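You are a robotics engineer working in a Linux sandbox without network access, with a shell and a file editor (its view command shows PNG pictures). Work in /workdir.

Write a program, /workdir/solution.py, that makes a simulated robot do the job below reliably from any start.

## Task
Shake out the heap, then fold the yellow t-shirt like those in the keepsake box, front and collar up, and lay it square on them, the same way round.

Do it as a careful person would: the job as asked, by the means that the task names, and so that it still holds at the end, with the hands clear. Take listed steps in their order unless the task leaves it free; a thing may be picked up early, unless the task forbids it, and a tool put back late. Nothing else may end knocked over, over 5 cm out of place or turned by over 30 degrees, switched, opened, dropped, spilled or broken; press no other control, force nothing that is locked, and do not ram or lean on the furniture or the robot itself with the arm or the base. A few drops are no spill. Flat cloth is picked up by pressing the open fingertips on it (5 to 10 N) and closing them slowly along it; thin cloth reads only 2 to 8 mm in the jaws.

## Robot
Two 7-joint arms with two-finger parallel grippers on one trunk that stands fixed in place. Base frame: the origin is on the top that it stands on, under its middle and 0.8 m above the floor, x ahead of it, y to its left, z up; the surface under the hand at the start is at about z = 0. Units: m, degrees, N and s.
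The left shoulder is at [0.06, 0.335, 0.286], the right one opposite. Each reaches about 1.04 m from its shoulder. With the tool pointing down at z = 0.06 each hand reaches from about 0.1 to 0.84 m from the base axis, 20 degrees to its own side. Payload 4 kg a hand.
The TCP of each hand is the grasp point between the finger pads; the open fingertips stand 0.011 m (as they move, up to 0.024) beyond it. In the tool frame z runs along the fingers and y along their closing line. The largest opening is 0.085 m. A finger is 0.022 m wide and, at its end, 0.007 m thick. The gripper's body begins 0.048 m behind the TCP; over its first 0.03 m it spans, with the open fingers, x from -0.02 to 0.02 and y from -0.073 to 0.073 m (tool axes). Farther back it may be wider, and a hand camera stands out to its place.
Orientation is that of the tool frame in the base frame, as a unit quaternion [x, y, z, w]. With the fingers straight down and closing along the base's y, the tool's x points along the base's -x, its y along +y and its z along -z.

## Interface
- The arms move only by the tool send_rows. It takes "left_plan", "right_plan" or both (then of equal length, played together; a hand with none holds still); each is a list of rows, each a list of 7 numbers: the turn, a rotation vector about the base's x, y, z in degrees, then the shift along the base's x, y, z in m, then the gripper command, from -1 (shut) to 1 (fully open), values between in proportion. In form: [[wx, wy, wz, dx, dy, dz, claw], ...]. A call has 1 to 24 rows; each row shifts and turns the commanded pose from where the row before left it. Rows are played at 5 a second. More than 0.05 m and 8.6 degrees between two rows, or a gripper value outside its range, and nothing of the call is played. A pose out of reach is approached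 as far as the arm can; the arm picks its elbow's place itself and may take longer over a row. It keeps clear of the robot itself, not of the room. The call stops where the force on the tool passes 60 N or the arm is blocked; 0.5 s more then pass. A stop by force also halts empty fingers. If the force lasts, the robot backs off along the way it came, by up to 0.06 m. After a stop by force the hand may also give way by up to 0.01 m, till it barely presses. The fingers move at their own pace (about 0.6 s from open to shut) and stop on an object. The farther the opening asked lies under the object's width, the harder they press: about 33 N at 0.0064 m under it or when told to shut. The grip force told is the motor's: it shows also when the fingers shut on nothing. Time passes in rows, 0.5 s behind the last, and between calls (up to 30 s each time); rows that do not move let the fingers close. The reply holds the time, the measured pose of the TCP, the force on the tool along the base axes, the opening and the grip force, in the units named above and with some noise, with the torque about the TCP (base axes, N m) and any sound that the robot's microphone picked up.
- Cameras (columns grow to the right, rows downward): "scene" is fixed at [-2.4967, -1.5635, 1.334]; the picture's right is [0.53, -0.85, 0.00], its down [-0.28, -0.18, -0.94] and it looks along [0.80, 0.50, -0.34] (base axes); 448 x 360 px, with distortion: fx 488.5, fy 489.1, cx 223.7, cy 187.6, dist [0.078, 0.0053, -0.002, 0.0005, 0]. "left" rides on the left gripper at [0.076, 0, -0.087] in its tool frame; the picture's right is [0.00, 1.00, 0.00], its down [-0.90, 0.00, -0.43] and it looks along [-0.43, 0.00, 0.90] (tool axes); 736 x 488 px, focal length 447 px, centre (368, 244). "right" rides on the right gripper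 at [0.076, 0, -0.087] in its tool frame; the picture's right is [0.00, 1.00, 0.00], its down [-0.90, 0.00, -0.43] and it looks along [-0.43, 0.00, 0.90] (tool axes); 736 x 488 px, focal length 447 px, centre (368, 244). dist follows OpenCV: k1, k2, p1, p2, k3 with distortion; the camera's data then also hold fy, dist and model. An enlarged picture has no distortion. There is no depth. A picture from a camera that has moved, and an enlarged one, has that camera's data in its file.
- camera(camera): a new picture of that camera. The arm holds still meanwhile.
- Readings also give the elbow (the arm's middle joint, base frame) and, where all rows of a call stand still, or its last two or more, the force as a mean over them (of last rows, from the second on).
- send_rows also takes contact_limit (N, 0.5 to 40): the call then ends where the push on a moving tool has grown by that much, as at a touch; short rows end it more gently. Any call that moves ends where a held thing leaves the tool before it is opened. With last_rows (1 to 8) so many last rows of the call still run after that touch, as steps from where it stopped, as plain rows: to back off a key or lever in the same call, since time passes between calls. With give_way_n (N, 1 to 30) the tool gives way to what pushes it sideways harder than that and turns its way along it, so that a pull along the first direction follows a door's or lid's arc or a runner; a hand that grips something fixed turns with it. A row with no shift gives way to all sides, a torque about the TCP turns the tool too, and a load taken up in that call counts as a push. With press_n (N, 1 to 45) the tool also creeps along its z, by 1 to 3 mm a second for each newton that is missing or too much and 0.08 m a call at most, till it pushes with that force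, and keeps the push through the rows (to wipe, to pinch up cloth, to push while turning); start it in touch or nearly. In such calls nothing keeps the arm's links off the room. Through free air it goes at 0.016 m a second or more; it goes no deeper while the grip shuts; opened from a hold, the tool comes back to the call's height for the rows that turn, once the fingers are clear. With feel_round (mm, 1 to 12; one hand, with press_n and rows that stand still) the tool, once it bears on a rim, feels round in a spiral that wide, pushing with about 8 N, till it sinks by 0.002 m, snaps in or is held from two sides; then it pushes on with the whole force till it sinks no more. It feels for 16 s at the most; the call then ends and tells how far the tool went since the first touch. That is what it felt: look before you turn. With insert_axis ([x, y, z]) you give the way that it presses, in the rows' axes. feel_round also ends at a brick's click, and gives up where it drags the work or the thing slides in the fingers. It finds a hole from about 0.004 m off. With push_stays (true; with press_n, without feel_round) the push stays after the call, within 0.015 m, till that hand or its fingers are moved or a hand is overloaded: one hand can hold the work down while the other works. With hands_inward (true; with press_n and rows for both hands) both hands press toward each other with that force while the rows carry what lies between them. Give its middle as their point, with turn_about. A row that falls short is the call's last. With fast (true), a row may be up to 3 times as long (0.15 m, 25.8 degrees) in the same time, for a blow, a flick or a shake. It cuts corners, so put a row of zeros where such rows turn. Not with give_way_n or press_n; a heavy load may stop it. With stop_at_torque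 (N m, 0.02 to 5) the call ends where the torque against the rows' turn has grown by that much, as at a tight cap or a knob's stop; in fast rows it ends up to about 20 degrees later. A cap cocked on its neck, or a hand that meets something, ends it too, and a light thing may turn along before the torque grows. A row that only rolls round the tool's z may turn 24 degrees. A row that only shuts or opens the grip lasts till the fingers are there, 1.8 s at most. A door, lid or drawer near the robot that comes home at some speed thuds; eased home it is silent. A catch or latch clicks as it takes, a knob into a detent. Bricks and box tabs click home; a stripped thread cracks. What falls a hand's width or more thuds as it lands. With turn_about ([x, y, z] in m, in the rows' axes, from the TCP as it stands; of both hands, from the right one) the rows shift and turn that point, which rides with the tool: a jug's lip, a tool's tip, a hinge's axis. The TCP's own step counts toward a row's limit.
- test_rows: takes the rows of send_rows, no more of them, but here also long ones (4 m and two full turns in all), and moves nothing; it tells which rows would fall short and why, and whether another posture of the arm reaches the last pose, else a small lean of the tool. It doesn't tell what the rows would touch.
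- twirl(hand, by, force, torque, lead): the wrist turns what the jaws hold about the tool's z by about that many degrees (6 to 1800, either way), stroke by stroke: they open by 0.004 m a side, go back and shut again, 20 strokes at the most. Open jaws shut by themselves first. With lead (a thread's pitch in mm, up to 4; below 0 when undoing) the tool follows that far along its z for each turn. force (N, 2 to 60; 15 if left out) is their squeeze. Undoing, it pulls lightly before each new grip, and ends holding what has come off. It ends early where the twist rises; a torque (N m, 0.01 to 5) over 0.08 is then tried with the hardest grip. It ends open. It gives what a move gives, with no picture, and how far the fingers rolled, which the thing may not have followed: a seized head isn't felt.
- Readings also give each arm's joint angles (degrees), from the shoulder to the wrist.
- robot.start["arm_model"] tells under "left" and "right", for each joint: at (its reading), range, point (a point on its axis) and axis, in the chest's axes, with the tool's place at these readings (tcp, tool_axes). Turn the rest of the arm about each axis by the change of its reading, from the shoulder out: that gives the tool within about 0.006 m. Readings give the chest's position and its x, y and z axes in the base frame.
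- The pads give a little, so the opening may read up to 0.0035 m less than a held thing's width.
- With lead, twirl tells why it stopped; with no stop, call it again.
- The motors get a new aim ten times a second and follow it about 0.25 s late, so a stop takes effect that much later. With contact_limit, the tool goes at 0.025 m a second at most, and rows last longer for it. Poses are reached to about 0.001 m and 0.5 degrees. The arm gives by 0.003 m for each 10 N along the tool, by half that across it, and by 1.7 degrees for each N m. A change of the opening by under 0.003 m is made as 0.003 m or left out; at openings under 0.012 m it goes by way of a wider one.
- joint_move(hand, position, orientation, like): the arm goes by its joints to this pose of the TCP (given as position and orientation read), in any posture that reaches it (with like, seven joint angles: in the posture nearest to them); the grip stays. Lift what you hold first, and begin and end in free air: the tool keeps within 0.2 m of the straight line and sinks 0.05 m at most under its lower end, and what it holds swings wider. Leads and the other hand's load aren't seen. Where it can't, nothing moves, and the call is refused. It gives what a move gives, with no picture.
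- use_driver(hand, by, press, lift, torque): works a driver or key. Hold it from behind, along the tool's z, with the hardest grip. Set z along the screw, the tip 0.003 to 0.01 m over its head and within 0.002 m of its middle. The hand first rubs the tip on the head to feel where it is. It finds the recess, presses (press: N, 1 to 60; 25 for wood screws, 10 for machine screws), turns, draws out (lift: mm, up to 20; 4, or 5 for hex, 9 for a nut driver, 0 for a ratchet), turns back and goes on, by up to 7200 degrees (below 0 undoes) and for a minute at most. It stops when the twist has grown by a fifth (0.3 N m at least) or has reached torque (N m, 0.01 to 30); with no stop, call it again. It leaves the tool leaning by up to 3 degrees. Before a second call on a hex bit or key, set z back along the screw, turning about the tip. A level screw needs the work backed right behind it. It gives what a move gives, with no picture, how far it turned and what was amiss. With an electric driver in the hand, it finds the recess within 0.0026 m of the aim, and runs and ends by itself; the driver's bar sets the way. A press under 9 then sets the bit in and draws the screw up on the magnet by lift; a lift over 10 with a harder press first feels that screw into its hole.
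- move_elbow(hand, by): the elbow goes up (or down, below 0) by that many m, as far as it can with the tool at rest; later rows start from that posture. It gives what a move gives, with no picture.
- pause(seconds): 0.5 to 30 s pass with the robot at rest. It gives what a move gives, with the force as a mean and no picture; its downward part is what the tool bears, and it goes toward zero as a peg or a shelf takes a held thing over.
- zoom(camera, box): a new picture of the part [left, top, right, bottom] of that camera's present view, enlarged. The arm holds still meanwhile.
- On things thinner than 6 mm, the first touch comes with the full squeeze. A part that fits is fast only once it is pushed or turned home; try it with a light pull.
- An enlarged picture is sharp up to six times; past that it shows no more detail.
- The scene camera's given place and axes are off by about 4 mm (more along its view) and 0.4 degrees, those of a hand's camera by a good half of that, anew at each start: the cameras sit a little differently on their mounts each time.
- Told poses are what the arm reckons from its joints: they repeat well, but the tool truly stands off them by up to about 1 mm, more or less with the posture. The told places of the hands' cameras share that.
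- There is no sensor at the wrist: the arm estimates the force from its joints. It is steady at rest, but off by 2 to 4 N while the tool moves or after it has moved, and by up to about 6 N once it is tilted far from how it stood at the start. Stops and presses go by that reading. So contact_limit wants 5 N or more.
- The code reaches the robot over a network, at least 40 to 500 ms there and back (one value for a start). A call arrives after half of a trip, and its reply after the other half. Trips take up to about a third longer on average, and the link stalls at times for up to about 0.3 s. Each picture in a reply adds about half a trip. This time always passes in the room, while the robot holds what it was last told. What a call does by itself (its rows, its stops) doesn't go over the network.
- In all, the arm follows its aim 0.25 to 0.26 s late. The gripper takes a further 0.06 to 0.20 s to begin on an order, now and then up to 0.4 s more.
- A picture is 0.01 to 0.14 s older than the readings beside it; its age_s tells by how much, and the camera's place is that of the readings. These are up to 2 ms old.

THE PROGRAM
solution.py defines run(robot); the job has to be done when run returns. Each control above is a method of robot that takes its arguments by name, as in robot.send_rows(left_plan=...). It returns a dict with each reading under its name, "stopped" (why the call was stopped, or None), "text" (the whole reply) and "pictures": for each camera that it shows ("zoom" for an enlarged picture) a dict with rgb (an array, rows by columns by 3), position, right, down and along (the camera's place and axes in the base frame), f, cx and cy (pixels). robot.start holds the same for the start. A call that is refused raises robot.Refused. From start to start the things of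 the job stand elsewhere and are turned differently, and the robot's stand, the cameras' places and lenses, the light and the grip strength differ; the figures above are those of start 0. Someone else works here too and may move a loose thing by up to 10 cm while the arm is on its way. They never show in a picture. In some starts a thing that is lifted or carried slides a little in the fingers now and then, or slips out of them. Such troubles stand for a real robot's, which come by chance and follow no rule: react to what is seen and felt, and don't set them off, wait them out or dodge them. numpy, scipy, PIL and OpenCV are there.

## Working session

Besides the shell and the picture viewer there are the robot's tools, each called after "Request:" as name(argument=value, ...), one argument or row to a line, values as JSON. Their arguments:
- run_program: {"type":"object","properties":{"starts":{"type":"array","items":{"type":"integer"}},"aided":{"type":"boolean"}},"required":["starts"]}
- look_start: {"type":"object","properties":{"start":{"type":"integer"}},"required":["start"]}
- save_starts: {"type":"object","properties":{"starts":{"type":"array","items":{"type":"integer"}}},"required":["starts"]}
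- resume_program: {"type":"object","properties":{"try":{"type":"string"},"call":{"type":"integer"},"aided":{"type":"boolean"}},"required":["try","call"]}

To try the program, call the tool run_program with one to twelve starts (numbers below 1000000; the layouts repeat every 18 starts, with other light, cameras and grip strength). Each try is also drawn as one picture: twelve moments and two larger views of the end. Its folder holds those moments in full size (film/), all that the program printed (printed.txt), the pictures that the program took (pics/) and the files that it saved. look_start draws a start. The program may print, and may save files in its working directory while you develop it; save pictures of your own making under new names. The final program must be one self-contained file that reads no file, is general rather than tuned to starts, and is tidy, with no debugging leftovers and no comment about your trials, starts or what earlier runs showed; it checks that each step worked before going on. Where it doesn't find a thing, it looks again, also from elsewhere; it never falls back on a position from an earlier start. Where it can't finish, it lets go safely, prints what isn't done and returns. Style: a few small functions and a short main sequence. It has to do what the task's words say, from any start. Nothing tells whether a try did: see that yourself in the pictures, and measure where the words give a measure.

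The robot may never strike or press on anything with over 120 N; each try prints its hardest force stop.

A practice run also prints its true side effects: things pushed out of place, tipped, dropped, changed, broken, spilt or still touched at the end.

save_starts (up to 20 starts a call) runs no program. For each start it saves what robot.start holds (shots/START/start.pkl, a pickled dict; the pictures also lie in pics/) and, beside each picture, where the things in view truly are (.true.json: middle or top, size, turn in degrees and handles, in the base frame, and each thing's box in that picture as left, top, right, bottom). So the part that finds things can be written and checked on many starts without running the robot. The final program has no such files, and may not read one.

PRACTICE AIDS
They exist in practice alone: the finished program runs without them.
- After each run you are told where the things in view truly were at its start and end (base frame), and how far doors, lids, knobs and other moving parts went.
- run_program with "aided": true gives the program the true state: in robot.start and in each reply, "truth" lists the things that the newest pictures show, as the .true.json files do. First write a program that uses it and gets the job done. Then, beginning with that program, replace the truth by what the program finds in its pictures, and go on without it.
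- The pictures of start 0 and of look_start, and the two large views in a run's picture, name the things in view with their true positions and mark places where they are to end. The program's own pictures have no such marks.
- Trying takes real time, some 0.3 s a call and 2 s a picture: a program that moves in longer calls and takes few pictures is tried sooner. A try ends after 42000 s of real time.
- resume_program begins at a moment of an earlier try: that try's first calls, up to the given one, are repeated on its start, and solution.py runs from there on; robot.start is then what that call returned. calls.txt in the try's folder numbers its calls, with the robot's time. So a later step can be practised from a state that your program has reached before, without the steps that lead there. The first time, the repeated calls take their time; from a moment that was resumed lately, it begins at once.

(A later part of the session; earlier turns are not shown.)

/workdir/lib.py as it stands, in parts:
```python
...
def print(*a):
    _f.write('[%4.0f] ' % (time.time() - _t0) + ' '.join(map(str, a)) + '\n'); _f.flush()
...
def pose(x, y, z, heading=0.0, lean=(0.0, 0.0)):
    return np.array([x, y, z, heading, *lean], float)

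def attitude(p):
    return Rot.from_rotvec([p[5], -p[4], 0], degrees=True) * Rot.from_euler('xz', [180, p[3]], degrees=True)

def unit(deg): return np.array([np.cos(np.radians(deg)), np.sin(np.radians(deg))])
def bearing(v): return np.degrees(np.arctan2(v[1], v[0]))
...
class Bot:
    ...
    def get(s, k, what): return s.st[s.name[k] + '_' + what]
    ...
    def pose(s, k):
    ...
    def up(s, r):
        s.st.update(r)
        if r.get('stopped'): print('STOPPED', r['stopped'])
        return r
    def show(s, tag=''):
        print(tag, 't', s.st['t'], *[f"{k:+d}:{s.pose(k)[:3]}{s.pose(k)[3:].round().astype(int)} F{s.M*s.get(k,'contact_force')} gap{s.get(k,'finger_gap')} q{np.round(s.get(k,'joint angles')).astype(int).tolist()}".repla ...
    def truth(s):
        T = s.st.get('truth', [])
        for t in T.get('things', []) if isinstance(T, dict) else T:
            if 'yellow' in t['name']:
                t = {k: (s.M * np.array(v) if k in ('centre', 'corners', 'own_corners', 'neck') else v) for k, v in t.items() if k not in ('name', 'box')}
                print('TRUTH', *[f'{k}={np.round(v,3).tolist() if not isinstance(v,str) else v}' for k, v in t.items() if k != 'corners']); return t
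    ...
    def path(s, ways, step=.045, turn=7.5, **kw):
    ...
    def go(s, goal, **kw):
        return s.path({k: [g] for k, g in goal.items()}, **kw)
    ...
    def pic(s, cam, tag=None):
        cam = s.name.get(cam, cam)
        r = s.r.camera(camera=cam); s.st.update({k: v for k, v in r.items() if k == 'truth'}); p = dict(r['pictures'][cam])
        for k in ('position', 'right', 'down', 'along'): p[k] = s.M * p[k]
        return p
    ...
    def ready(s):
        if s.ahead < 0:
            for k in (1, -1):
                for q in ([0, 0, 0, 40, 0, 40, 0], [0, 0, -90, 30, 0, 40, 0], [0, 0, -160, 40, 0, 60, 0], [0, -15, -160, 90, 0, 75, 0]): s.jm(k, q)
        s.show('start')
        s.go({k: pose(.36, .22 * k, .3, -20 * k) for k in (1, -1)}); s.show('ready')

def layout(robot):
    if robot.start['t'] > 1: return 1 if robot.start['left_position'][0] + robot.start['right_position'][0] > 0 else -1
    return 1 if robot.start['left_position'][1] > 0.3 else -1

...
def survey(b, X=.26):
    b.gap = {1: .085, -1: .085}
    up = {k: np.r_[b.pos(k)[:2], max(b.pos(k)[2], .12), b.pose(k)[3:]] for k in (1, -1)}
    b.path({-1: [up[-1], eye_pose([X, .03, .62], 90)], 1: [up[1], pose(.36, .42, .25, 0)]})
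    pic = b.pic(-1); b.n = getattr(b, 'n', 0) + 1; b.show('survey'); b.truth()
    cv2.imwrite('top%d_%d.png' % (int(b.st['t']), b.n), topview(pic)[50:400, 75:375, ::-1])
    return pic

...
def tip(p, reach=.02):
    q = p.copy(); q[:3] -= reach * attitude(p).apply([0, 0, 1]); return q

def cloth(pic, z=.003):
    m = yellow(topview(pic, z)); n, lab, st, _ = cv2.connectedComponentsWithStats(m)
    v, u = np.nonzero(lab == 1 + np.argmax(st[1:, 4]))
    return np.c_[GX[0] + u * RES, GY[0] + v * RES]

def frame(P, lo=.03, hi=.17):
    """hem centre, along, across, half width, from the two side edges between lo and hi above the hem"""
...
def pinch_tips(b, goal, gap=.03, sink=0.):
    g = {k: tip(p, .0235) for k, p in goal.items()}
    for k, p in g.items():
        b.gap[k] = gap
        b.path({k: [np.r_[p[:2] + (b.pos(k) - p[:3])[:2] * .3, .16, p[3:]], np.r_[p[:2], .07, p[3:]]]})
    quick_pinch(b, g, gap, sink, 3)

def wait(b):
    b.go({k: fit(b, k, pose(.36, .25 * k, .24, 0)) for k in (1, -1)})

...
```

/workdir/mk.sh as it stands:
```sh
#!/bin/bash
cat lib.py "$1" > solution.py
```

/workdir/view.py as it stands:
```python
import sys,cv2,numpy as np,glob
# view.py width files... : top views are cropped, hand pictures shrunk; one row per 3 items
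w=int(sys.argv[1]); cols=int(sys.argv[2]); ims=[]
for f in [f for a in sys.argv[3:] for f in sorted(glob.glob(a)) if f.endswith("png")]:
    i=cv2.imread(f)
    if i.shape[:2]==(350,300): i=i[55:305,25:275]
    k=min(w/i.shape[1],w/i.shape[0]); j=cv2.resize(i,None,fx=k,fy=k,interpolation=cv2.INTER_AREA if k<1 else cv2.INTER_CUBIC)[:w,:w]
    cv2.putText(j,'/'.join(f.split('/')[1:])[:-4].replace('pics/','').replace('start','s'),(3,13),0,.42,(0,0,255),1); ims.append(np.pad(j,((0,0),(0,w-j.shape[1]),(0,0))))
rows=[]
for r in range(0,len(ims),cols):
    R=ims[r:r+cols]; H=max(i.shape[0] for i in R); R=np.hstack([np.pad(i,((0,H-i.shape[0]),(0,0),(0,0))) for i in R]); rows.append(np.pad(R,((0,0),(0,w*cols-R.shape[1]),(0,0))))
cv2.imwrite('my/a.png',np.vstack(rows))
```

View /workdir/my/a.png

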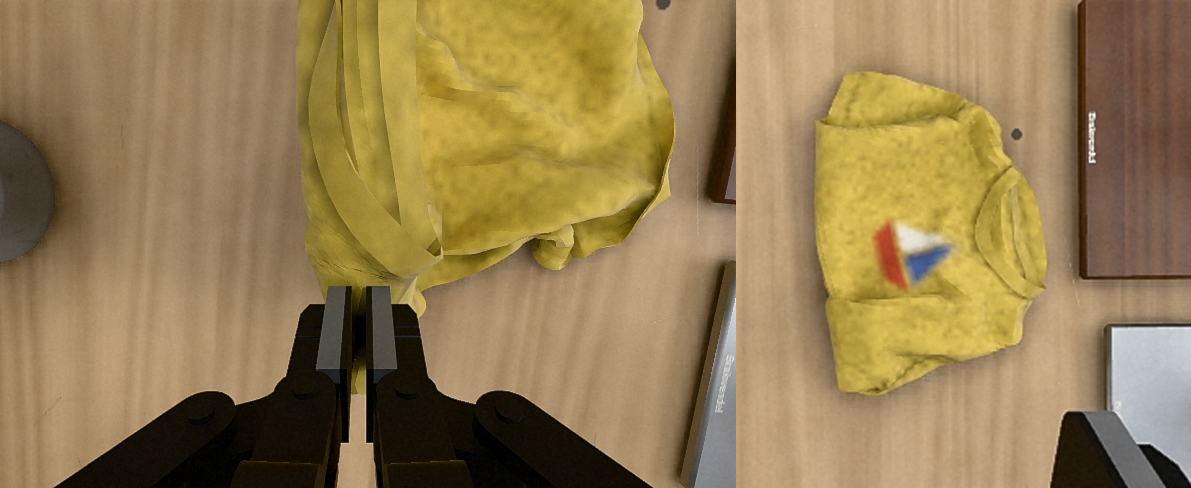

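```bash
cd /workdir
cat > e14.py <<'E'
def half(b, P):
    o, a, c, hw = frame(P); u, v = (P - o) @ a, (P - o) @ c; print('flat', o, a, hw, np.percentile(u, 99.9))
    uf = .19; edge = {k: (v * k)[abs(u - .16) < .01].max() - .016 for k in (1, -1)}
    def at(k, du, z, pull=0):
        return pose(*(o + a * (uf + du) + c * k * (edge[k] + pull)), z, bearing(-c * k), (0, 0))
    def fitted(k, *p):
        q = at(k, *p)
        for _ in range(40):
            if np.linalg.norm(q[:3] - .33 * attitude(q).apply([0, 0, 1]) - [*b.base[k], .286]) >= .27: break
            q[4:] -= unit(bearing(q[:2] - b.base[k]))
        return q
    wait(b)
    pinch_tips(b, {k: fitted(k, 0, 0) for k in (1, -1)}, .03)
    def way(pts): b.path({k: [tip(fitted(k, du, z, .003)) for du, z in pts] for k in (1, -1)}, step=.035)
    way([(.02, .03), (.07, .1), (.14, .2)]); b.show('up'); b.pic(1)
    way([(.115, .165), (.02, .055), (-.015, .026), (-.03, .012)]); b.show('down')
    b.gap = {1: .03, -1: .03}
    b.path({k: [tip(fitted(k, -.03 + du, z)) for du, z in ((-.001, .013), (-.002, .014), (-.003, .015), (-.01, .045), (-.015, .1))] for k in (1, -1)})
    wait(b)

def run(robot):
    b = Bot(robot, layout(robot)); b.show('resume')
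    half(b, cloth(b.pic(-1)))
    P = cloth(survey(b), .006); o, a, c, hw = frame(P, .02, .05); print('half', o, a, hw, np.percentile((P - o) @ a, 99.9))
E
./mk.sh e14.py
```

```text
(no output)
```

Request:
resume_program(
  try="009_start9",
  call=48,
  aided=true,
)

```text
start 9: the program crashed; ended at 148 s after 13 calls; force stops 0; side effects: none; picture: runs/018_start9/film.png
truly, at the start (base frame, m): small yellow t-shirt middle [0.079, 0.144, 0.023], its own corners (two of the hem, then the upper outer ends) [[0.162, 0.183, 0.002], [0.08, 0.224, 0.015], [0.006, 0.217, 0.011], [0.136, 0.052, 0.001]], the middle of its top edge [-0.033, 0.153, 0.015], 24% lying open; label printer print key middle [0.434, 0.597, 0.029], slid to -0.0 (shut 0.0, open 0.003); label printer z key middle [0.434, 0.651, 0.029], slid to -0.0 (shut 0.0, open 0.003); label printer r key middle [0.461, 0.628, 0.029], slid to -0.0 (shut 0.0, open 0.003); label printer q key middle [0.461, 0.651, 0.029], slid to -0.0 (shut 0.0, open 0.003); label printer y key middle [0.434, 0.673, 0.029], slid to -0.0 (shut 0.0, open 0.003); label printer p key middle [0.461, 0.673, 0.029], slid to -0.0 (shut 0.0, open 0.003); label printer i key middle [0.488, 0.628, 0.029], slid to -0.0 (shut 0.0, open 0.003); label printer delete key middle [0.488, 0.597, 0.029], slid to -0.0 (shut 0.0, open 0.003); label printer h key middle [0.488, 0.651, 0.029], slid to -0.0 (shut 0.0, open 0.003); label printer x key middle [0.434, 0.696, 0.029], slid to -0.0 (shut 0.0, open 0.003); label printer g key middle [0.488, 0.673, 0.029], slid to -0.0 (shut 0.0, open 0.003); label printer o key middle [0.461, 0.696, 0.029], slid to -0.0 (shut 0.0, open 0.003); tape lid middle [0.555, 0.634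, 0.053], turned to -0.0 degrees (shut 0.0, open 105.0); label printer w key middle [0.434, 0.718, 0.029], slid to -0.0 (shut 0.0, open 0.003); label printer f key middle [0.488, 0.696, 0.029], slid to -0.0 (shut 0.0, open 0.003)
truly, at the end (base frame, m): small yellow t-shirt middle [0.324, 0.066, 0.01], its own corners (two of the hem, then the upper outer ends) [[0.381, 0.207, 0.002], [0.401, -0.049, 0.002], [0.349, -0.123, 0.001], [0.305, 0.216, 0.001]], the middle of its top edge [0.417, 0.079, 0.007], 48% lying open; rubber stamp middle [0.37, 0.51, 0.039], turned 90.0 degrees; loan card middle [0.23, 0.5, 0.001], turned -180.0 degrees; label printer print key middle [0.434, 0.597, 0.029], slid to -0.0 (shut 0.0, open 0.003); hole punch lever middle [0.638, 0.42, 0.114], turned to -0.0 degrees (shut 0.0, open 48.0); label printer delete key middle [0.488, 0.597, 0.029], slid to -0.0 (shut 0.0, open 0.003); hole punch middle [0.597, 0.42, 0.034], turned -90.0 degrees; ink pad middle [0.27, 0.63, 0.008], turned -90.0 degrees; tape lid middle [0.555, 0.634, 0.053], turned to -0.0 degrees (shut 0.0, open 105.0); embossing press lever middle [0.626, 0.16, 0.118], turned to -0.0 degrees (shut 0.0, open 48.0); label printer middle [0.507, 0.733, 0.025], turned -90.0 degrees; folded blue t-shirt middle [0.029, 0.526, 0.034], turned -89.0 degrees; folded pink t-shirt middle [0.024, 0.519, 0.014], turned -91.0 degrees; keepsake box middle [0.028, 0.52, 0.012], turned -90.0 degrees; embossing press middle [0.597, 0.16, 0.036], turned -90.0 degrees
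truly, parts that move: label printer print key slides from 0 (shut) to 3 (open) mm: -0 at the start, -0 to -0 on the way, -0 at the end; label printer z key slides from 0 (shut) to 3 (open) mm: -0 at the start, -0 to -0 on the way, -0 at the end; label printer r key slides from 0 (shut) to 3 (open) mm: -0 at the start, -0 to -0 on the way, -0 at the end; label printer q key slides from 0 (shut) to 3 (open) mm: -0 at the start, -0 to -0 on the way, -0 at the end; label printer y key slides from 0 (shut) to 3 (open) mm: -0 at the start, -0 to -0 on the way, -0 at the end; label printer p key slides from 0 (shut) to 3 (open) mm: -0 at the start, -0 to -0 on the way, -0 at the end; label printer i key slides from 0 (shut) to 3 (open) mm: -0 at the start, -0 to -0 on the way, -0 at the end; label printer delete key slides from 0 (shut) to 3 (open) mm: -0 at the start, -0 to -0 on the way, -0 at the end
  return _methods._mean(a, axis=axis, dtype=dtype,
  ret = ret.dtype.type(ret / rcount)
Traceback (most recent call last):
  File "solution.py", line 282, in run
    P = cloth(survey(b), .006); o, a, c, hw = frame(P, .02, .05); print('half', o, a, hw, np.percentile((P - o) @ a, 99.9))
                                              ~~~~~^^^^^^^^^^^^^
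  File "solution.py", line 220, in frame
    U = np.arange(u0 + lo, u0 + hi, .01)
ValueError: arange: cannot compute length
```

```bash
cd /workdir; cut -c1-260 runs/018_start9/log.txt; tail -1 runs/018_start9/calls.txt; python3 view.py 500 2 'runs/018_start9/top*.png' 'runs/018_start9/pics/*left.png'
```

```text
[   2] resume t 113.2 +1:[0.361 0.419 0.249][0 0 0] F[-0.1 1.7 0.8] gap0.0851 q[30, 6, 51, 114, -5, 63, 23] -1:[ 0.261 -0.002 0.508][90 0 25] F[-0.6 0.  2.4] gap0.0851 q[-37, 16, -106, 76, 6, 85, 24]
[   3] flat [0.09  0.049] [0.996 0.087] 0.145755796023912 0.3690393601349076
[  17] down t 126.3 +1:[0.27 0.193 0.027][-85 -3  2] F[-0.5 2.3 5.8] gap0.0308 q[41, 31, 11, 140, -22, 14, 75] -1:[ 0.29 -0.064 0.026][95 0 0] F[-0.4 -2. 12.7] gap0.03 q[13, 49, -53, 123, 65, 42, -16]
[ 126] shut t 133.1 +1:[0.271 0.193 0.027][-85 -3  2] F[1. 1.6 6.1] gap0.0025 q[41, 31, 11, 139, -22, 15, 74] -1:[ 0.291 -0.064 0.026][95 0 0] F[-1.6 -0.8 7.6] gap0.0045 q[13, 50, -53, 123, 64, 43, -16]
[ 167] up t 135.5 +1:[0.406 0.211 0.219][-85  0  0] F[ 0.6 2.4 -1.4] gap0.0025 q[39, 14, 24, 109, -7, 59, 74] -1:[ 0.431 -0.055 0.218][95 0 0] F[-0.8 -0.4 0.3] gap0.0045 q[-3, 44, -71, 90, 42, 77, 22]
[ 226] down t 138.5 +1:[0.24 0.194 0.032][-85 -6  5] F[-0.3 2.1 1.5] gap0.0025 q[47, 31, 13, 140, -20, 19, 70] -1:[ 0.26 -0.07  0.032][95 0 0] F[ 0.4 -0.9 2.5] gap0.0045 q[16, 47, -54, 127, 65, 41, -21]
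[ 255] survey t 148.2 +1:[0.36 0.42 0.25][0 0 0] F[-0.5 0.7 1. ] gap0.0851 q[34, 6, 56, 114, -5, 63, 25] -1:[ 0.26 -0.001 0.508][90 0 25] F[ 0. -0.7 1.9] gap0.0851 q[-41, 13, -106, 77, 2, 84, 27]
[ 255] TRUTH centre=[0.324, 0.066, 0.01] top_z=0.031 own_corners=[[0.381, 0.207, 0.002], [0.401, -0.049, 0.002], [0.349, -0.123, 0.001], [0.305, 0.216, 0.001]] lies_open=0.48 neck=[0.417, 0.079, 0.007]
61 148.4 s camera
```

View /workdir/my/a.png

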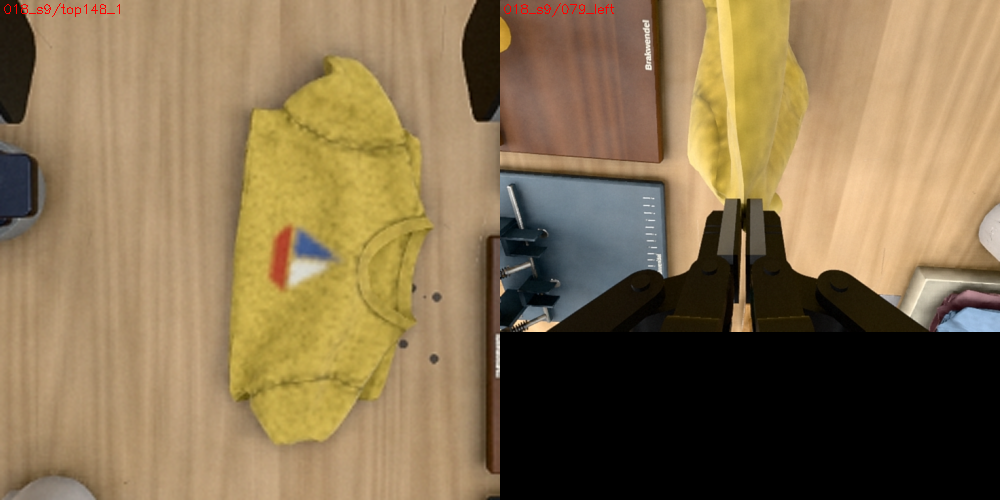

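```bash
cd /workdir; cat >> lib.py <<'E'

def base_frame(P, a=(1., 0)):
    """middle of the straight near edge, along, across, half length of that edge"""
    a = np.array(a)
    for _ in range(3):
        c = np.array([-a[1], a[0]]); u, v = P @ a, P @ c; V = np.median(v) + np.arange(-.06, .061, .01)
        U = np.array([u[abs(v - x) < .004].min() for x in V]); i, j = np.triu_indices(len(V), 4)
        a, a0 = unit(bearing(a) - np.degrees(np.median((U[j] - U[i]) / (V[j] - V[i])))), a
    near = v[u < np.median(U) + .02]
    return a0 * np.median(U) + c * (near.min() + near.max()) / 2, a0, c, np.ptp(near) / 2

def reach(b, k, q, rmin=.27):
    q = q.copy()
    for _ in range(60):
        if np.linalg.norm(q[:3] - .33 * attitude(q).apply([0, 0, 1]) - [*b.base[k], .286]) >= rmin: break
        q[4:] -= unit(bearing(q[:2] - b.base[k]))
    return q
E
cat > e15.py <<'E'
def run(robot):
    b = Bot(robot, layout(robot)); b.show('resume')
    P = cloth(b.pic(-1), .006); o, a, c, hw = base_frame(P); u, v = (P - o) @ a, (P - o) @ c
    top = u[abs(v + .078) < .004].max(); print('half', o, a, hw, u.max(), top)
    U = {1: .014, -1: top - .016}
    def at(k, v, z, pull=0):
        return pose(*(o + a * (U[k] - k * pull) + c * v), z, bearing(a), a * (8 if k > 0 else -12))
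    wait(b)
    pinch_tips(b, {k: at(k, -.078, 0) for k in (1, -1)}, .036); b.pic(1)
    def way(pts): b.path({k: [tip(at(k, v, z, .003)) for v, z in pts] for k in (1, -1)}, step=.03)
    way([(-.065, .03), (-.06, .31)]); b.show('up'); b.pic(1); b.pic('scene')
    way([(-.04, .285), (.1, .15)]); b.show('turn'); b.pic(1)
    way([(.075, .145), (.04, .115), (-.028, .045), (-.06, .028), (-.072, .018)]); b.show('down')
    b.gap = {1: .028, -1: .028}
    b.path({k: [tip(at(k, -.072 + dv, z)) for dv, z in ((-.001, .019), (-.002, .02), (-.003, .021), (-.01, .05), (-.015, .1))] for k in (1, -1)})
    wait(b)
    P = cloth(survey(b), .012); o, a, c, hw = base_frame(P); print('packet', o, a, hw, np.ptp((P - o) @ a), np.ptp((P - o) @ c))
E
./mk.sh e15.py
```

```text
(no output)
```

Request:
resume_program(
  try="018_start9",
  call=61,
  aided=true,
)

```text
start 9: the program ran to its end; ended at 186 s after 17 calls; force stops 0; side effects: none; picture: runs/019_start9/film.png
truly, at the start (base frame, m): small yellow t-shirt middle [0.079, 0.144, 0.023], its own corners (two of the hem, then the upper outer ends) [[0.162, 0.183, 0.002], [0.08, 0.224, 0.015], [0.006, 0.217, 0.011], [0.136, 0.052, 0.001]], the middle of its top edge [-0.033, 0.153, 0.015], 24% lying open; label printer print key middle [0.434, 0.597, 0.029], slid to -0.0 (shut 0.0, open 0.003); label printer z key middle [0.434, 0.651, 0.029], slid to -0.0 (shut 0.0, open 0.003); label printer r key middle [0.461, 0.628, 0.029], slid to -0.0 (shut 0.0, open 0.003); label printer q key middle [0.461, 0.651, 0.029], slid to -0.0 (shut 0.0, open 0.003); label printer y key middle [0.434, 0.673, 0.029], slid to -0.0 (shut 0.0, open 0.003); label printer p key middle [0.461, 0.673, 0.029], slid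 to -0.0 (shut 0.0, open 0.003); label printer i key middle [0.488, 0.628, 0.029], slid to -0.0 (shut 0.0, open 0.003); label printer delete key middle [0.488, 0.597, 0.029], slid to -0.0 (shut 0.0, open 0.003); label printer h key middle [0.488, 0.651, 0.029], slid to -0.0 (shut 0.0, open 0.003); label printer x key middle [0.434, 0.696, 0.029], slid to -0.0 (shut 0.0, open 0.003); label printer g key middle [0.488, 0.673, 0.029], slid to -0.0 (shut 0.0, open 0.003); label printer o key middle [0.461, 0.696, 0.029], slid to -0.0 (shut 0.0, open 0.003); tape lid middle [0.555, 0.634, 0.053], turned to -0.0 degrees (shut 0.0, open 105.0); label printer w key middle [0.434, 0.718, 0.029], slid to -0.0 (shut 0.0, open 0.003); label printer f key middle [0.488, 0.696, 0.029], slid to -0.0 (shut 0.0, open 0.003)
truly, at the end (base frame, m): small yellow t-shirt middle [0.324, 0.064, 0.013], its own corners (two of the hem, then the upper outer ends) [[0.417, 0.087, 0.002], [0.414, 0.068, 0.002], [0.335, 0.102, 0.01], [0.319, 0.026, 0.001]], the middle of its top edge [0.421, 0.076, 0.018], 26% lying open; rubber stamp middle [0.37, 0.51, 0.039], turned 90.0 degrees; loan card middle [0.23, 0.5, 0.001], turned -180.0 degrees; label printer print key middle [0.434, 0.597, 0.029], slid to -0.0 (shut 0.0, open 0.003); hole punch lever middle [0.638, 0.42, 0.114], turned to -0.0 degrees (shut 0.0, open 48.0); label printer delete key middle [0.488, 0.597, 0.029], slid to -0.0 (shut 0.0, open 0.003); hole punch middle [0.597, 0.42, 0.034], turned -90.0 degrees; ink pad middle [0.27, 0.63, 0.008], turned -90.0 degrees; tape lid middle [0.555, 0.634, 0.053], turned to -0.0 degrees (shut 0.0, open 105.0); embossing press lever middle [0.626, 0.16, 0.118], turned to -0.0 degrees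 (shut 0.0, open 48.0); label printer middle [0.507, 0.733, 0.025], turned -90.0 degrees; folded blue t-shirt middle [0.029, 0.526, 0.034], turned -89.0 degrees; folded pink t-shirt middle [0.024, 0.519, 0.014], turned -91.0 degrees; keepsake box middle [0.028, 0.52, 0.012], turned -90.0 degrees; embossing press middle [0.597, 0.16, 0.036], turned -90.0 degrees
truly, parts that move: label printer print key slides from 0 (shut) to 3 (open) mm: -0 at the start, -0 to -0 on the way, -0 at the end; label printer z key slides from 0 (shut) to 3 (open) mm: -0 at the start, -0 to -0 on the way, -0 at the end; label printer r key slides from 0 (shut) to 3 (open) mm: -0 at the start, -0 to -0 on the way, -0 at the end; label printer q key slides from 0 (shut) to 3 (open) mm: -0 at the start, -0 to -0 on the way, -0 at the end; label printer y key slides from 0 (shut) to 3 (open) mm: -0 at the start, -0 to -0 on the way, -0 at the end; label printer p key slides from 0 (shut) to 3 (open) mm: -0 at the start, -0 to -0 on the way, -0 at the end; label printer i key slides from 0 (shut) to 3 (open) mm: -0 at the start, -0 to -0 on the way, -0 at the end; label printer delete key slides from 0 (shut) to 3 (open) mm: -0 at the start, -0 to -0 on the way, -0 at the end
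```

```bash
cd /workdir; cut -c1-260 runs/019_start9/log.txt; tail -1 runs/019_start9/calls.txt; python3 view.py 420 3 'runs/019_start9/top*.png' 'runs/019_start9/pics/*left.png' 'runs/019_start9/pics/*scene.png'
```

```text
[ 218] resume t 148.4 +1:[0.36 0.42 0.25][0 0 0] F[-0.3 0.6 0.9] gap0.0851 q[34, 6, 56, 114, -5, 63, 24] -1:[ 0.259 -0.001 0.508][90 0 25] F[-0.5 -0.3 1.7] gap0.0851 q[-41, 13, -106, 77, 2, 84, 27]
[ 219] half [0.233 0.061] [0.995 0.1  ] 0.1478626155517513 0.19522786489245528 0.18010118059752264
[ 231] down t 159.4 +1:[ 0.252 -0.015 0.026][6 8 1] F[-1.3 2.6 6.1] gap0.0364 q[83, 38, 22, 120, -16, 22, -57] -1:[0.409 0.002 0.028][ 6 -12 -1] F[-0.6 -2.4 10.1] gap0.0364 q[16, 58, -44, 87, 34, 59, -61]
[ 324] shut t 166.2 +1:[ 0.252 -0.016 0.028][6 8 1] F[-0.1 1.9 3.6] gap0.0045 q[83, 38, 22, 120, -16, 21, -57] -1:[0.41 0.003 0.029][ 6 -12 -1] F[1.1 0.7 6.3] gap0.0084 q[16, 58, -44, 86, 33, 60, -61]
[ 359] up t 169.4 +1:[0.247 0.003 0.329][6 8 1] F[-1.  2.3 0.4] gap0.0045 q[94, 8, 33, 96, 3, 75, -68] -1:[0.409 0.016 0.327][ 6 -12 -1] F[ 1.3 -0.5 -0.2] gap0.0076 q[18, 41, -52, 57, 21, 101, -56]
[ 395] turn t 173.0 +1:[0.232 0.161 0.17 ][6 8 1] F[-0.6 1.5 -0.8] gap0.0045 q[87, -1, 34, 138, 12, 40, -67] -1:[0.394 0.179 0.17 ][ 6 -12 -2] F[ 0.5 -1.3 -0.2] gap0.0076 q[39, 61, -45, 45, 28, 91, -63]
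[ 439] down t 176.6 +1:[ 0.248 -0.009 0.037][6 8 1] F[2.8 2.2 1.1] gap0.0045 q[83, 36, 23, 121, -16, 23, -56] -1:[0.411 0.007 0.037][ 6 -12 -1] F[-0.7 0.4 0.6] gap0.0081 q[16, 58, -44, 85, 33, 61, -60]
[ 464] survey t 185.7 +1:[0.36 0.42 0.249][0 0 0] F[-1.  1.8 -0.9] gap0.0848 q[35, 6, 57, 114, -6, 63, 25] -1:[ 0.26 -0.002 0.51 ][90 0 25] F[ 0.3 -0.1 2.1] gap0.0851 q[-42, 13, -105, 76, 1, 85, 29]
[ 464] TRUTH centre=[0.324, 0.064, 0.013] top_z=0.04 own_corners=[[0.417, 0.087, 0.002], [0.414, 0.068, 0.002], [0.335, 0.102, 0.01], [0.319, 0.026, 0.001]] lies_open=0.26 neck=[0.421, 0.076, 0.018]
[ 464] packet [0.228 0.053] [0.989 0.146] 0.07891640827288421 0.20178933528568035 0.1735828711144563
78 185.9 s camera
```

View /workdir/my/a.png

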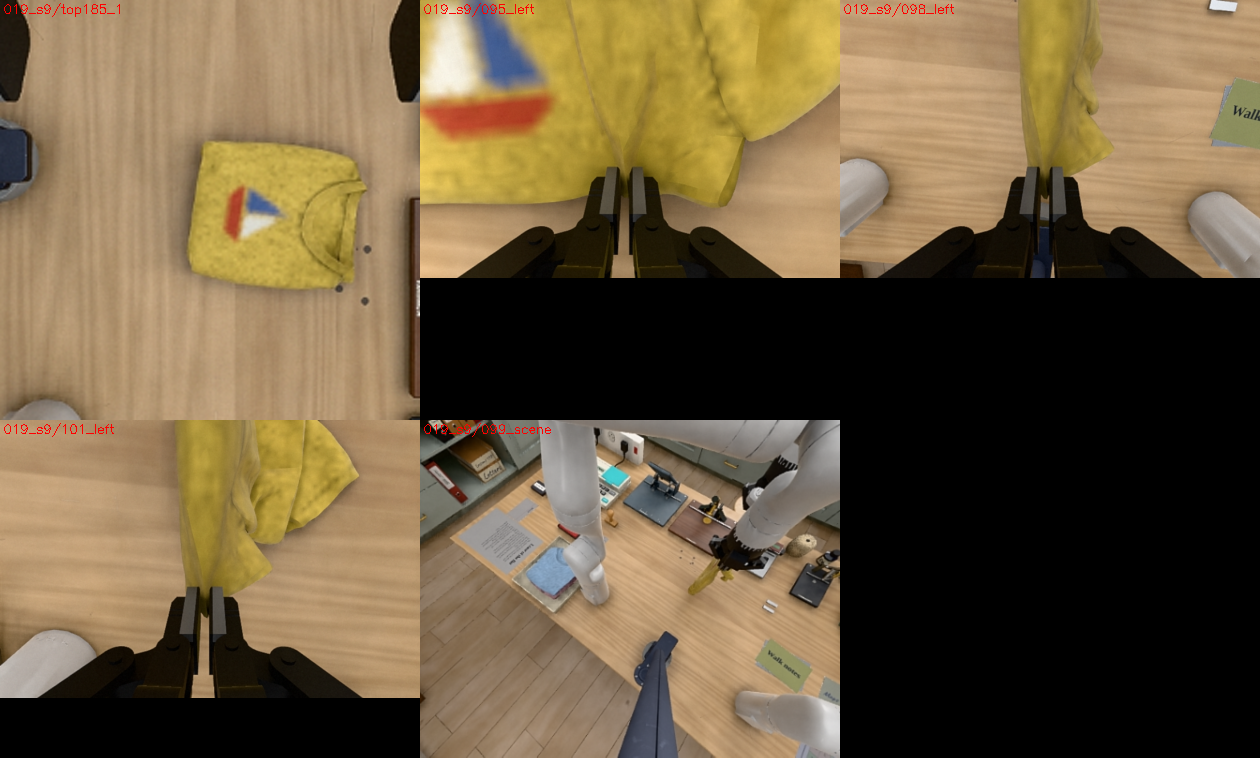

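```bash
cd /workdir
python3 - <<'E'
import json,glob,pickle,numpy as np
for s in range(18):
    T={}
    for f in glob.glob(f'shots/{s}/**/*.true.json',recursive=True):
        d=json.load(open(f)); d=d.get('things',d) if isinstance(d,dict) else d
        for t in d: T[t['name']]=t
    st=pickle.load(open(f'shots/{s}/start.pkl','rb'))
    def g(n):
        t=T.get(n); 
        return None if t is None else np.round(t.get('centre',t.get('middle')),3).tolist()[:2]
    print(s,'box',g('keepsake box'),'heap',g('small yellow t-shirt'),'stamp',g('rubber stamp'),[n for n in T if 'folded' in n],np.round(st['left_position'],2),np.round(st['right_position'],2),np.round(st['pictures']['scene']['position'],2))
E
```

```text
0 box None heap [0.089, 0.173] stamp [0.42, 0.51] [] [0.44 0.53 0.28] [0.37 0.03 0.3 ] [-2.5  -1.56  1.33]
1 box None heap [0.011, -0.164] stamp None [] [ 0.45 -0.07  0.36] [ 0.42 -0.52  0.33] [-1.75 -1.25  1.22]
2 box None heap [-0.03, -0.184] stamp None [] [ 0.46 -0.02  0.36] [ 0.38 -0.51  0.31] [-1.31 -2.28  1.36]
3 box None heap [-0.009, -0.164] stamp None [] [ 0.46 -0.04  0.36] [ 0.48 -0.53  0.3 ] [2.   0.89 1.46]
4 box None heap [0.129, 0.103] stamp [0.42, 0.51] [] [0.43 0.45 0.25] [0.38 0.01 0.28] [-2.44 -0.69  1.48]
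5 box None heap [0.103, 0.176] stamp [0.42, 0.51] [] [0.4  0.48 0.32] [0.38 0.03 0.25] [1.66 1.36 1.29]
6 box None heap [0.072, 0.167] stamp [0.42, 0.51] [] [0.37 0.56 0.33] [0.38 0.01 0.36] [-3.6   0.66  1.4 ]
7 box None heap [-0.018, -0.174] stamp None [] [ 0.46 -0.06  0.36] [ 0.45 -0.57  0.34] [-1.3  -1.07  1.45]
8 box None heap [0.123, 0.156] stamp [0.42, 0.51] [] [0.43 0.62 0.26] [0.37 0.05 0.34] [-0.1   0.01  0.8 ]
9 box None heap [0.079, 0.144] stamp None [] [0.42 0.62 0.26] [0.38 0.01 0.26] [-0.12  0.03  0.8 ]
10 box None heap [0.077, 0.163] stamp None [] [0.52 0.55 0.27] [0.37 0.05 0.35] [-2.28 -1.2   1.36]
11 box None heap [-0.037, -0.163] stamp None [] [ 0.46 -0.01  0.36] [ 0.44 -0.5   0.28] [-1.74 -1.63  1.38]
12 box None heap [0.106, 0.168] stamp [0.42, 0.51] [] [0.35 0.52 0.35] [0.37 0.07 0.33] [1.98 2.14 1.19]
13 box None heap [0.124, 0.188] stamp [0.42, 0.51] [] [0.44 0.56 0.29] [0.37 0.07 0.3 ] [-0.11  0.03  0.8 ]
14 box None heap [0.054, -0.177] stamp None [] [ 0.46 -0.03  0.36] [ 0.46 -0.53  0.28] [-1.35 -1.23  1.34]
15 box None heap [0.042, -0.176] stamp None ['folded blue t-shirt', 'folded pink t-shirt'] [ 0.37 -0.06  0.33] [ 0.34 -0.52  0.34] [-0.12 -0.04  0.8 ]
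16 box None heap [0.14, 0.136] stamp [0.42, 0.51] [] [0.42 0.62 0.29] [0.37 0.05 0.3 ] [-2.92 -0.43  1.13]
17 box None heap [0.126, 0.149] stamp [0.42, 0.51] [] [0.43 0.62 0.3 ] [0.37 0.04 0.27] [-3.28 -0.52  1.36]
```

```bash
cd /workdir; grep -h -o "keepsake box middle [^;]*" runs/*/printed.txt 2>/dev/null | head -3; for d in runs/*; do echo -n "$d "; grep -h -o "keepsake box[^}]*" $d/pics/*.true.json $d/log.txt 2>/dev/null | head -1 | cut -c1-120; echo; done | grep keeps | head; python3 - <<'E'
import json,glob,pickle,numpy as np
for s in range(18):
    T={}
    for f in glob.glob(f'shots/{s}/**/*.true.json',recursive=True):
        d=json.load(open(f)); d=d.get('things',d) if isinstance(d,dict) else d
        for t in d: T[t['name']]=t
    print(s,[(n[:18],np.round(t.get('centre',t.get('middle')),3).tolist()[:2]) for n,t in T.items() if n in('folded blue t-shirt','hole punch lever','tape lid','embossing press lever')])
E
```

```text
0 [('tape lid', [0.605, 0.634]), ('hole punch lever', [0.688, 0.42])]
1 []
2 []
3 []
4 [('hole punch lever', [0.688, 0.42]), ('tape lid', [0.605, 0.634])]
5 [('embossing press le', [0.676, 0.16]), ('hole punch lever', [0.688, 0.42])]
6 []
7 []
8 []
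9 [('tape lid', [0.555, 0.634])]
10 [('hole punch lever', [0.638, 0.47]), ('tape lid', [0.555, 0.684])]
11 []
12 [('embossing press le', [0.676, 0.16])]
13 [('tape lid', [0.605, 0.634])]
14 []
15 [('folded blue t-shir', [0.021, -0.526])]
16 []
17 []
```

```bash
cd /workdir; cat >> lib.py <<'E'

def probe(b, ways, step=.045, turn=7.5):
    cur = {k: b.pose(k) for k in ways}; plans = {k: [] for k in ways}
    for i in range(len(next(iter(ways.values())))):
        n = max(max(1, int(np.ceil(np.linalg.norm((ways[k][i] - cur[k])[:3]) / step))) for k in ways)
        for k in ways:
            P = np.linspace(cur[k], ways[k][i], n + 1); cur[k] = ways[k][i]
            plans[k] += [[*map(float, b.M * (attitude(q) * attitude(p).inv()).as_rotvec(degrees=True)), *map(float, b.M * (q - p)[:3]), -1] for p, q in zip(P, P[1:])]
    r = b.r.test_rows(**{b.name[k] + '_plan': p for k, p in plans.items()})
    return r['text']
E
cat > e16.py <<'E'
STRICT = False
def run(robot):
    b = Bot(robot, layout(robot)); b.ready(); b.gap = {1: 0, -1: 0}
    px, py = (.029, .576) if b.ahead > 0 else (-.021, .576)
    def near(x, y, z): return tip(low2(pose(x, y, z, 0, (8, 0))))
    def low2(p):
        for _ in range(50):
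            if np.linalg.norm(p[:3] - .33 * attitude(p).apply([0, 0, 1]) - [*b.base[1], .286]) >= .28: break
            p[4] += 1
        return p
    def far(x, y, z, a, l): return tip(pose(x, y, z, 0, unit(180 - a) * l))
    def both(x, y, z, a, l): return {1: near(x - .16, y, z), -1: far(x, y, z, a, l)}
    x0 = .40 + (0 if b.ahead > 0 else -.03)
    for w in [(x0, 0, .2, 0, 12), (x0, .02, .33, 0, 12), (x0 + .02, .28, .39, 70, 35), (x0 - .06, .5, .39, 75, 65), (px + .17, .55, .38, 65, 75), (px + .07, py - .06, .35, 55, 75)]:
        b.go(both(*w)); b.show(str(w)); print(b.M * b.get(-1, 'elbow'))
    b.pic('scene'); b.pic(1); b.truth()
    print([(t['name'], t.get('centre')) for t in b.st['truth'] if 'box' in t['name'] or 'blue' in t['name']] if isinstance(b.st['truth'], list) else b.st['truth'].keys())
    for dy in (.09, .04):
        for a in (60, 68, 75, 82):
            for l in (75, 90):
                print(dy, a, l, probe(b, {k: [p] for k, p in both(px + .07, py + dy, .195, a, l).items()})[:420].replace('\n', ' | '))
    b.go(both(px + .07, py + .09, .195, 72, 88)); b.show('turn'); print(b.M * b.get(-1, 'elbow')); b.pic('scene')
    b.go(both(px + .07, py - .03, .1, 55, 65)); b.show('back'); print(b.M * b.get(-1, 'elbow'))
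    b.go(both(px + .07, py - .125, .08, 45, 55)); b.show('end'); print(b.M * b.get(-1, 'elbow')); b.pic('scene')
E
./mk.sh e16.py
```

```text
(no output)
```

Request:
run_program(
  starts=[15,9],
  aided=true,
)

```text
start 15: the program ran to its end; ended at 65 s after 38 calls; force stops 0; side effects: none; picture: runs/020_start15/film.png
truly, at the start (base frame, m): small yellow t-shirt middle [0.042, -0.176, 0.023], its own corners (two of the hem, then the upper outer ends) [[-0.04, -0.215, 0.002], [0.041, -0.256, 0.015], [0.116, -0.249, 0.011], [-0.016, -0.085, 0.001]], the middle of its top edge [0.154, -0.184, 0.015], 24% lying open; folded blue t-shirt middle [0.021, -0.526, 0.034], turned 91.0 degrees; folded pink t-shirt middle [0.025, -0.519, 0.014], turned 89.0 degrees
truly, at the end (base frame, m): small yellow t-shirt middle [0.042, -0.176, 0.023], its own corners (two of the hem, then the upper outer ends) [[-0.04, -0.215, 0.002], [0.041, -0.256, 0.015], [0.116, -0.249, 0.011], [-0.016, -0.085, 0.001]], the middle of its top edge [0.154, -0.184, 0.015], 24% lying open; folded blue t-shirt middle [0.021, -0.526, 0.034], turned 91.0 degrees; folded pink t-shirt middle [0.025, -0.519, 0.014], turned 89.0 degrees; keepsake box middle [0.022, -0.52, 0.012], turned 90.0 degrees; loan card middle [-0.18, -0.5, 0.001], turned 0.0 degrees; ink pad middle [-0.22, -0.63, 0.008], turned 90.0 degrees; rubber stamp middle [-0.32, -0.51, 0.039], turned -90.0 degrees; rechargeable battery middle [-0.23, -0.75, 0.025], turned -90.0 degrees; label printer print key middle [-0.384, -0.597, 0.029], slid to -0.0 (shut 0.0, open 0.003); label printer z key middle [-0.384, -0.65, 0.029], slid to -0.0 (shut 0.0, open 0.003); lease middle [0.05, -0.83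, 0.0], its own corners [[-0.055, -0.979, 0.0], [0.155, -0.979, 0.0], [0.155, -0.682, 0.0], [-0.055, -0.682, 0.0]], 100% lying open; label printer r key middle [-0.411, -0.628, 0.029], slid to -0.0 (shut 0.0, open 0.003); label printer y key middle [-0.384, -0.673, 0.029], slid to -0.0 (shut 0.0, open 0.003); rechargeable battery middle [-0.23, -0.8, 0.025], turned -90.0 degrees; label printer delete key middle [-0.438, -0.597, 0.029], slid to -0.0 (shut 0.0, open 0.003); label printer q key middle [-0.411, -0.65, 0.029], slid to -0.0 (shut 0.0, open 0.003)
truly, parts that move: embossing press lever turns from 0 (shut) to 48 (open) degrees: -0 at the start, -0 to -0 on the way, -0 at the end; hole punch lever turns from 0 (shut) to 48 (open) degrees: -0 at the start, -0 to -0 on the way, -0 at the end; label printer print key slides from 0 (shut) to 3 (open) mm: -0 at the start, -0 to -0 on the way, -0 at the end; label printer delete key slides from 0 (shut) to 3 (open) mm: -0 at the start, -0 to -0 on the way, -0 at the end; label printer r key slides from 0 (shut) to 3 (open) mm: -0 at the start, -0 to -0 on the way, -0 at the end; label printer z key slides from 0 (shut) to 3 (open) mm: -0 at the start, -0 to -0 on the way, -0 at the end; label printer i key slides from 0 (shut) to 3 (open) mm: -0 at the start, -0 to -0 on the way, -0 at the end; label printer q key slides from 0 (shut) to 3 (open) mm: -0 at the start, -0 to -0 on the way, -0 at the end

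start 9: the program ran to its end; ended at 27 s after 31 calls; force stops 0; side effects: none; picture: runs/020_start9/film.png
truly, at the start (base frame, m): small yellow t-shirt middle [0.079, 0.144, 0.023], its own corners (two of the hem, then the upper outer ends) [[0.162, 0.183, 0.002], [0.08, 0.224, 0.015], [0.006, 0.217, 0.011], [0.136, 0.052, 0.001]], the middle of its top edge [-0.033, 0.153, 0.015], 24% lying open; label printer print key middle [0.434, 0.597, 0.029], slid to -0.0 (shut 0.0, open 0.003); label printer z key middle [0.434, 0.651, 0.029], slid to -0.0 (shut 0.0, open 0.003); label printer r key middle [0.461, 0.628, 0.029], slid to -0.0 (shut 0.0, open 0.003); label printer q key middle [0.461, 0.651, 0.029], slid to -0.0 (shut 0.0, open 0.003); label printer y key middle [0.434, 0.673, 0.029], slid to -0.0 (shut 0.0, open 0.003); label printer p key middle [0.461, 0.673, 0.029], slid to -0.0 (shut 0.0, open 0.003); label printer i key middle [0.488, 0.628, 0.029], slid to -0.0 (shut 0.0, open 0.003); label printer delete key middle [0.488, 0.597, 0.029], slid to -0.0 (shut 0.0, open 0.003); label printer h key middle [0.488, 0.651, 0.029], slid to -0.0 (shut 0.0, open 0.003); label printer x key middle [0.434, 0.696, 0.029], slid to -0.0 (shut 0.0, open 0.003); label printer g key middle [0.488, 0.673, 0.029], slid to -0.0 (shut 0.0, open 0.003); label printer o key middle [0.461, 0.696, 0.029], slid to -0.0 (shut 0.0, open 0.003); tape lid middle [0.555, 0.634, 0.053], turned to -0.0 degrees (shut 0.0, open 105.0); label printer w key middle [0.434, 0.718, 0.029], slid to -0.0 (shut 0.0, open 0.003); label printer f key middle [0.488, 0.696, 0.029], slid to -0.0 (shut 0.0, open 0.003)
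truly, at the end (base frame, m): small yellow t-shirt middle [0.079, 0.144, 0.023], its own corners (two of the hem, then the upper outer ends) [[0.162, 0.183, 0.002], [0.08, 0.224, 0.015], [0.006, 0.217, 0.011], [0.136, 0.052, 0.001]], the middle of its top edge [-0.033, 0.153, 0.015], 24% lying open; folded blue t-shirt middle [0.029, 0.526, 0.034], turned -89.0 degrees; folded pink t-shirt middle [0.024, 0.519, 0.014], turned -91.0 degrees; keepsake box middle [0.028, 0.52, 0.012], turned -90.0 degrees; loan card middle [0.23, 0.5, 0.001], turned -180.0 degrees; ink pad middle [0.27, 0.63, 0.008], turned -90.0 degrees; rubber stamp middle [0.37, 0.51, 0.039], turned 90.0 degrees; rechargeable battery middle [0.28, 0.75, 0.025], turned 90.0 degrees; label printer print key middle [0.434, 0.597, 0.029], slid to -0.0 (shut 0.0, open 0.003); lease middle [0.0, 0.83, 0.0], its own corners [[0.105, 0.979, 0.0], [-0.105, 0.978, 0.0], [-0.105, 0.681, 0.0], [0.105, 0.682, 0.0]], 100% lying open; rechargeable battery middle [0.28, 0.8, 0.025], turned 90.0 degrees; label printer delete key middle [0.488, 0.597, 0.029], slid to -0.0 (shut 0.0, open 0.003)
truly, parts that move: label printer print key slides from 0 (shut) to 3 (open) mm: -0 at the start, -0 to -0 on the way, -0 at the end; label printer z key slides from 0 (shut) to 3 (open) mm: -0 at the start, -0 to -0 on the way, -0 at the end; label printer r key slides from 0 (shut) to 3 (open) mm: -0 at the start, -0 to -0 on the way, -0 at the end; label printer q key slides from 0 (shut) to 3 (open) mm: -0 at the start, -0 to -0 on the way, -0 at the end; label printer y key slides from 0 (shut) to 3 (open) mm: -0 at the start, -0 to -0 on the way, -0 at the end; label printer p key slides from 0 (shut) to 3 (open) mm: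 -0 at the start, -0 to -0 on the way, -0 at the end; label printer i key slides from 0 (shut) to 3 (open) mm: -0 at the start, -0 to -0 on the way, -0 at the end; label printer delete key slides from 0 (shut) to 3 (open) mm: -0 at the start, -0 to -0 on the way, -0 at the end
```

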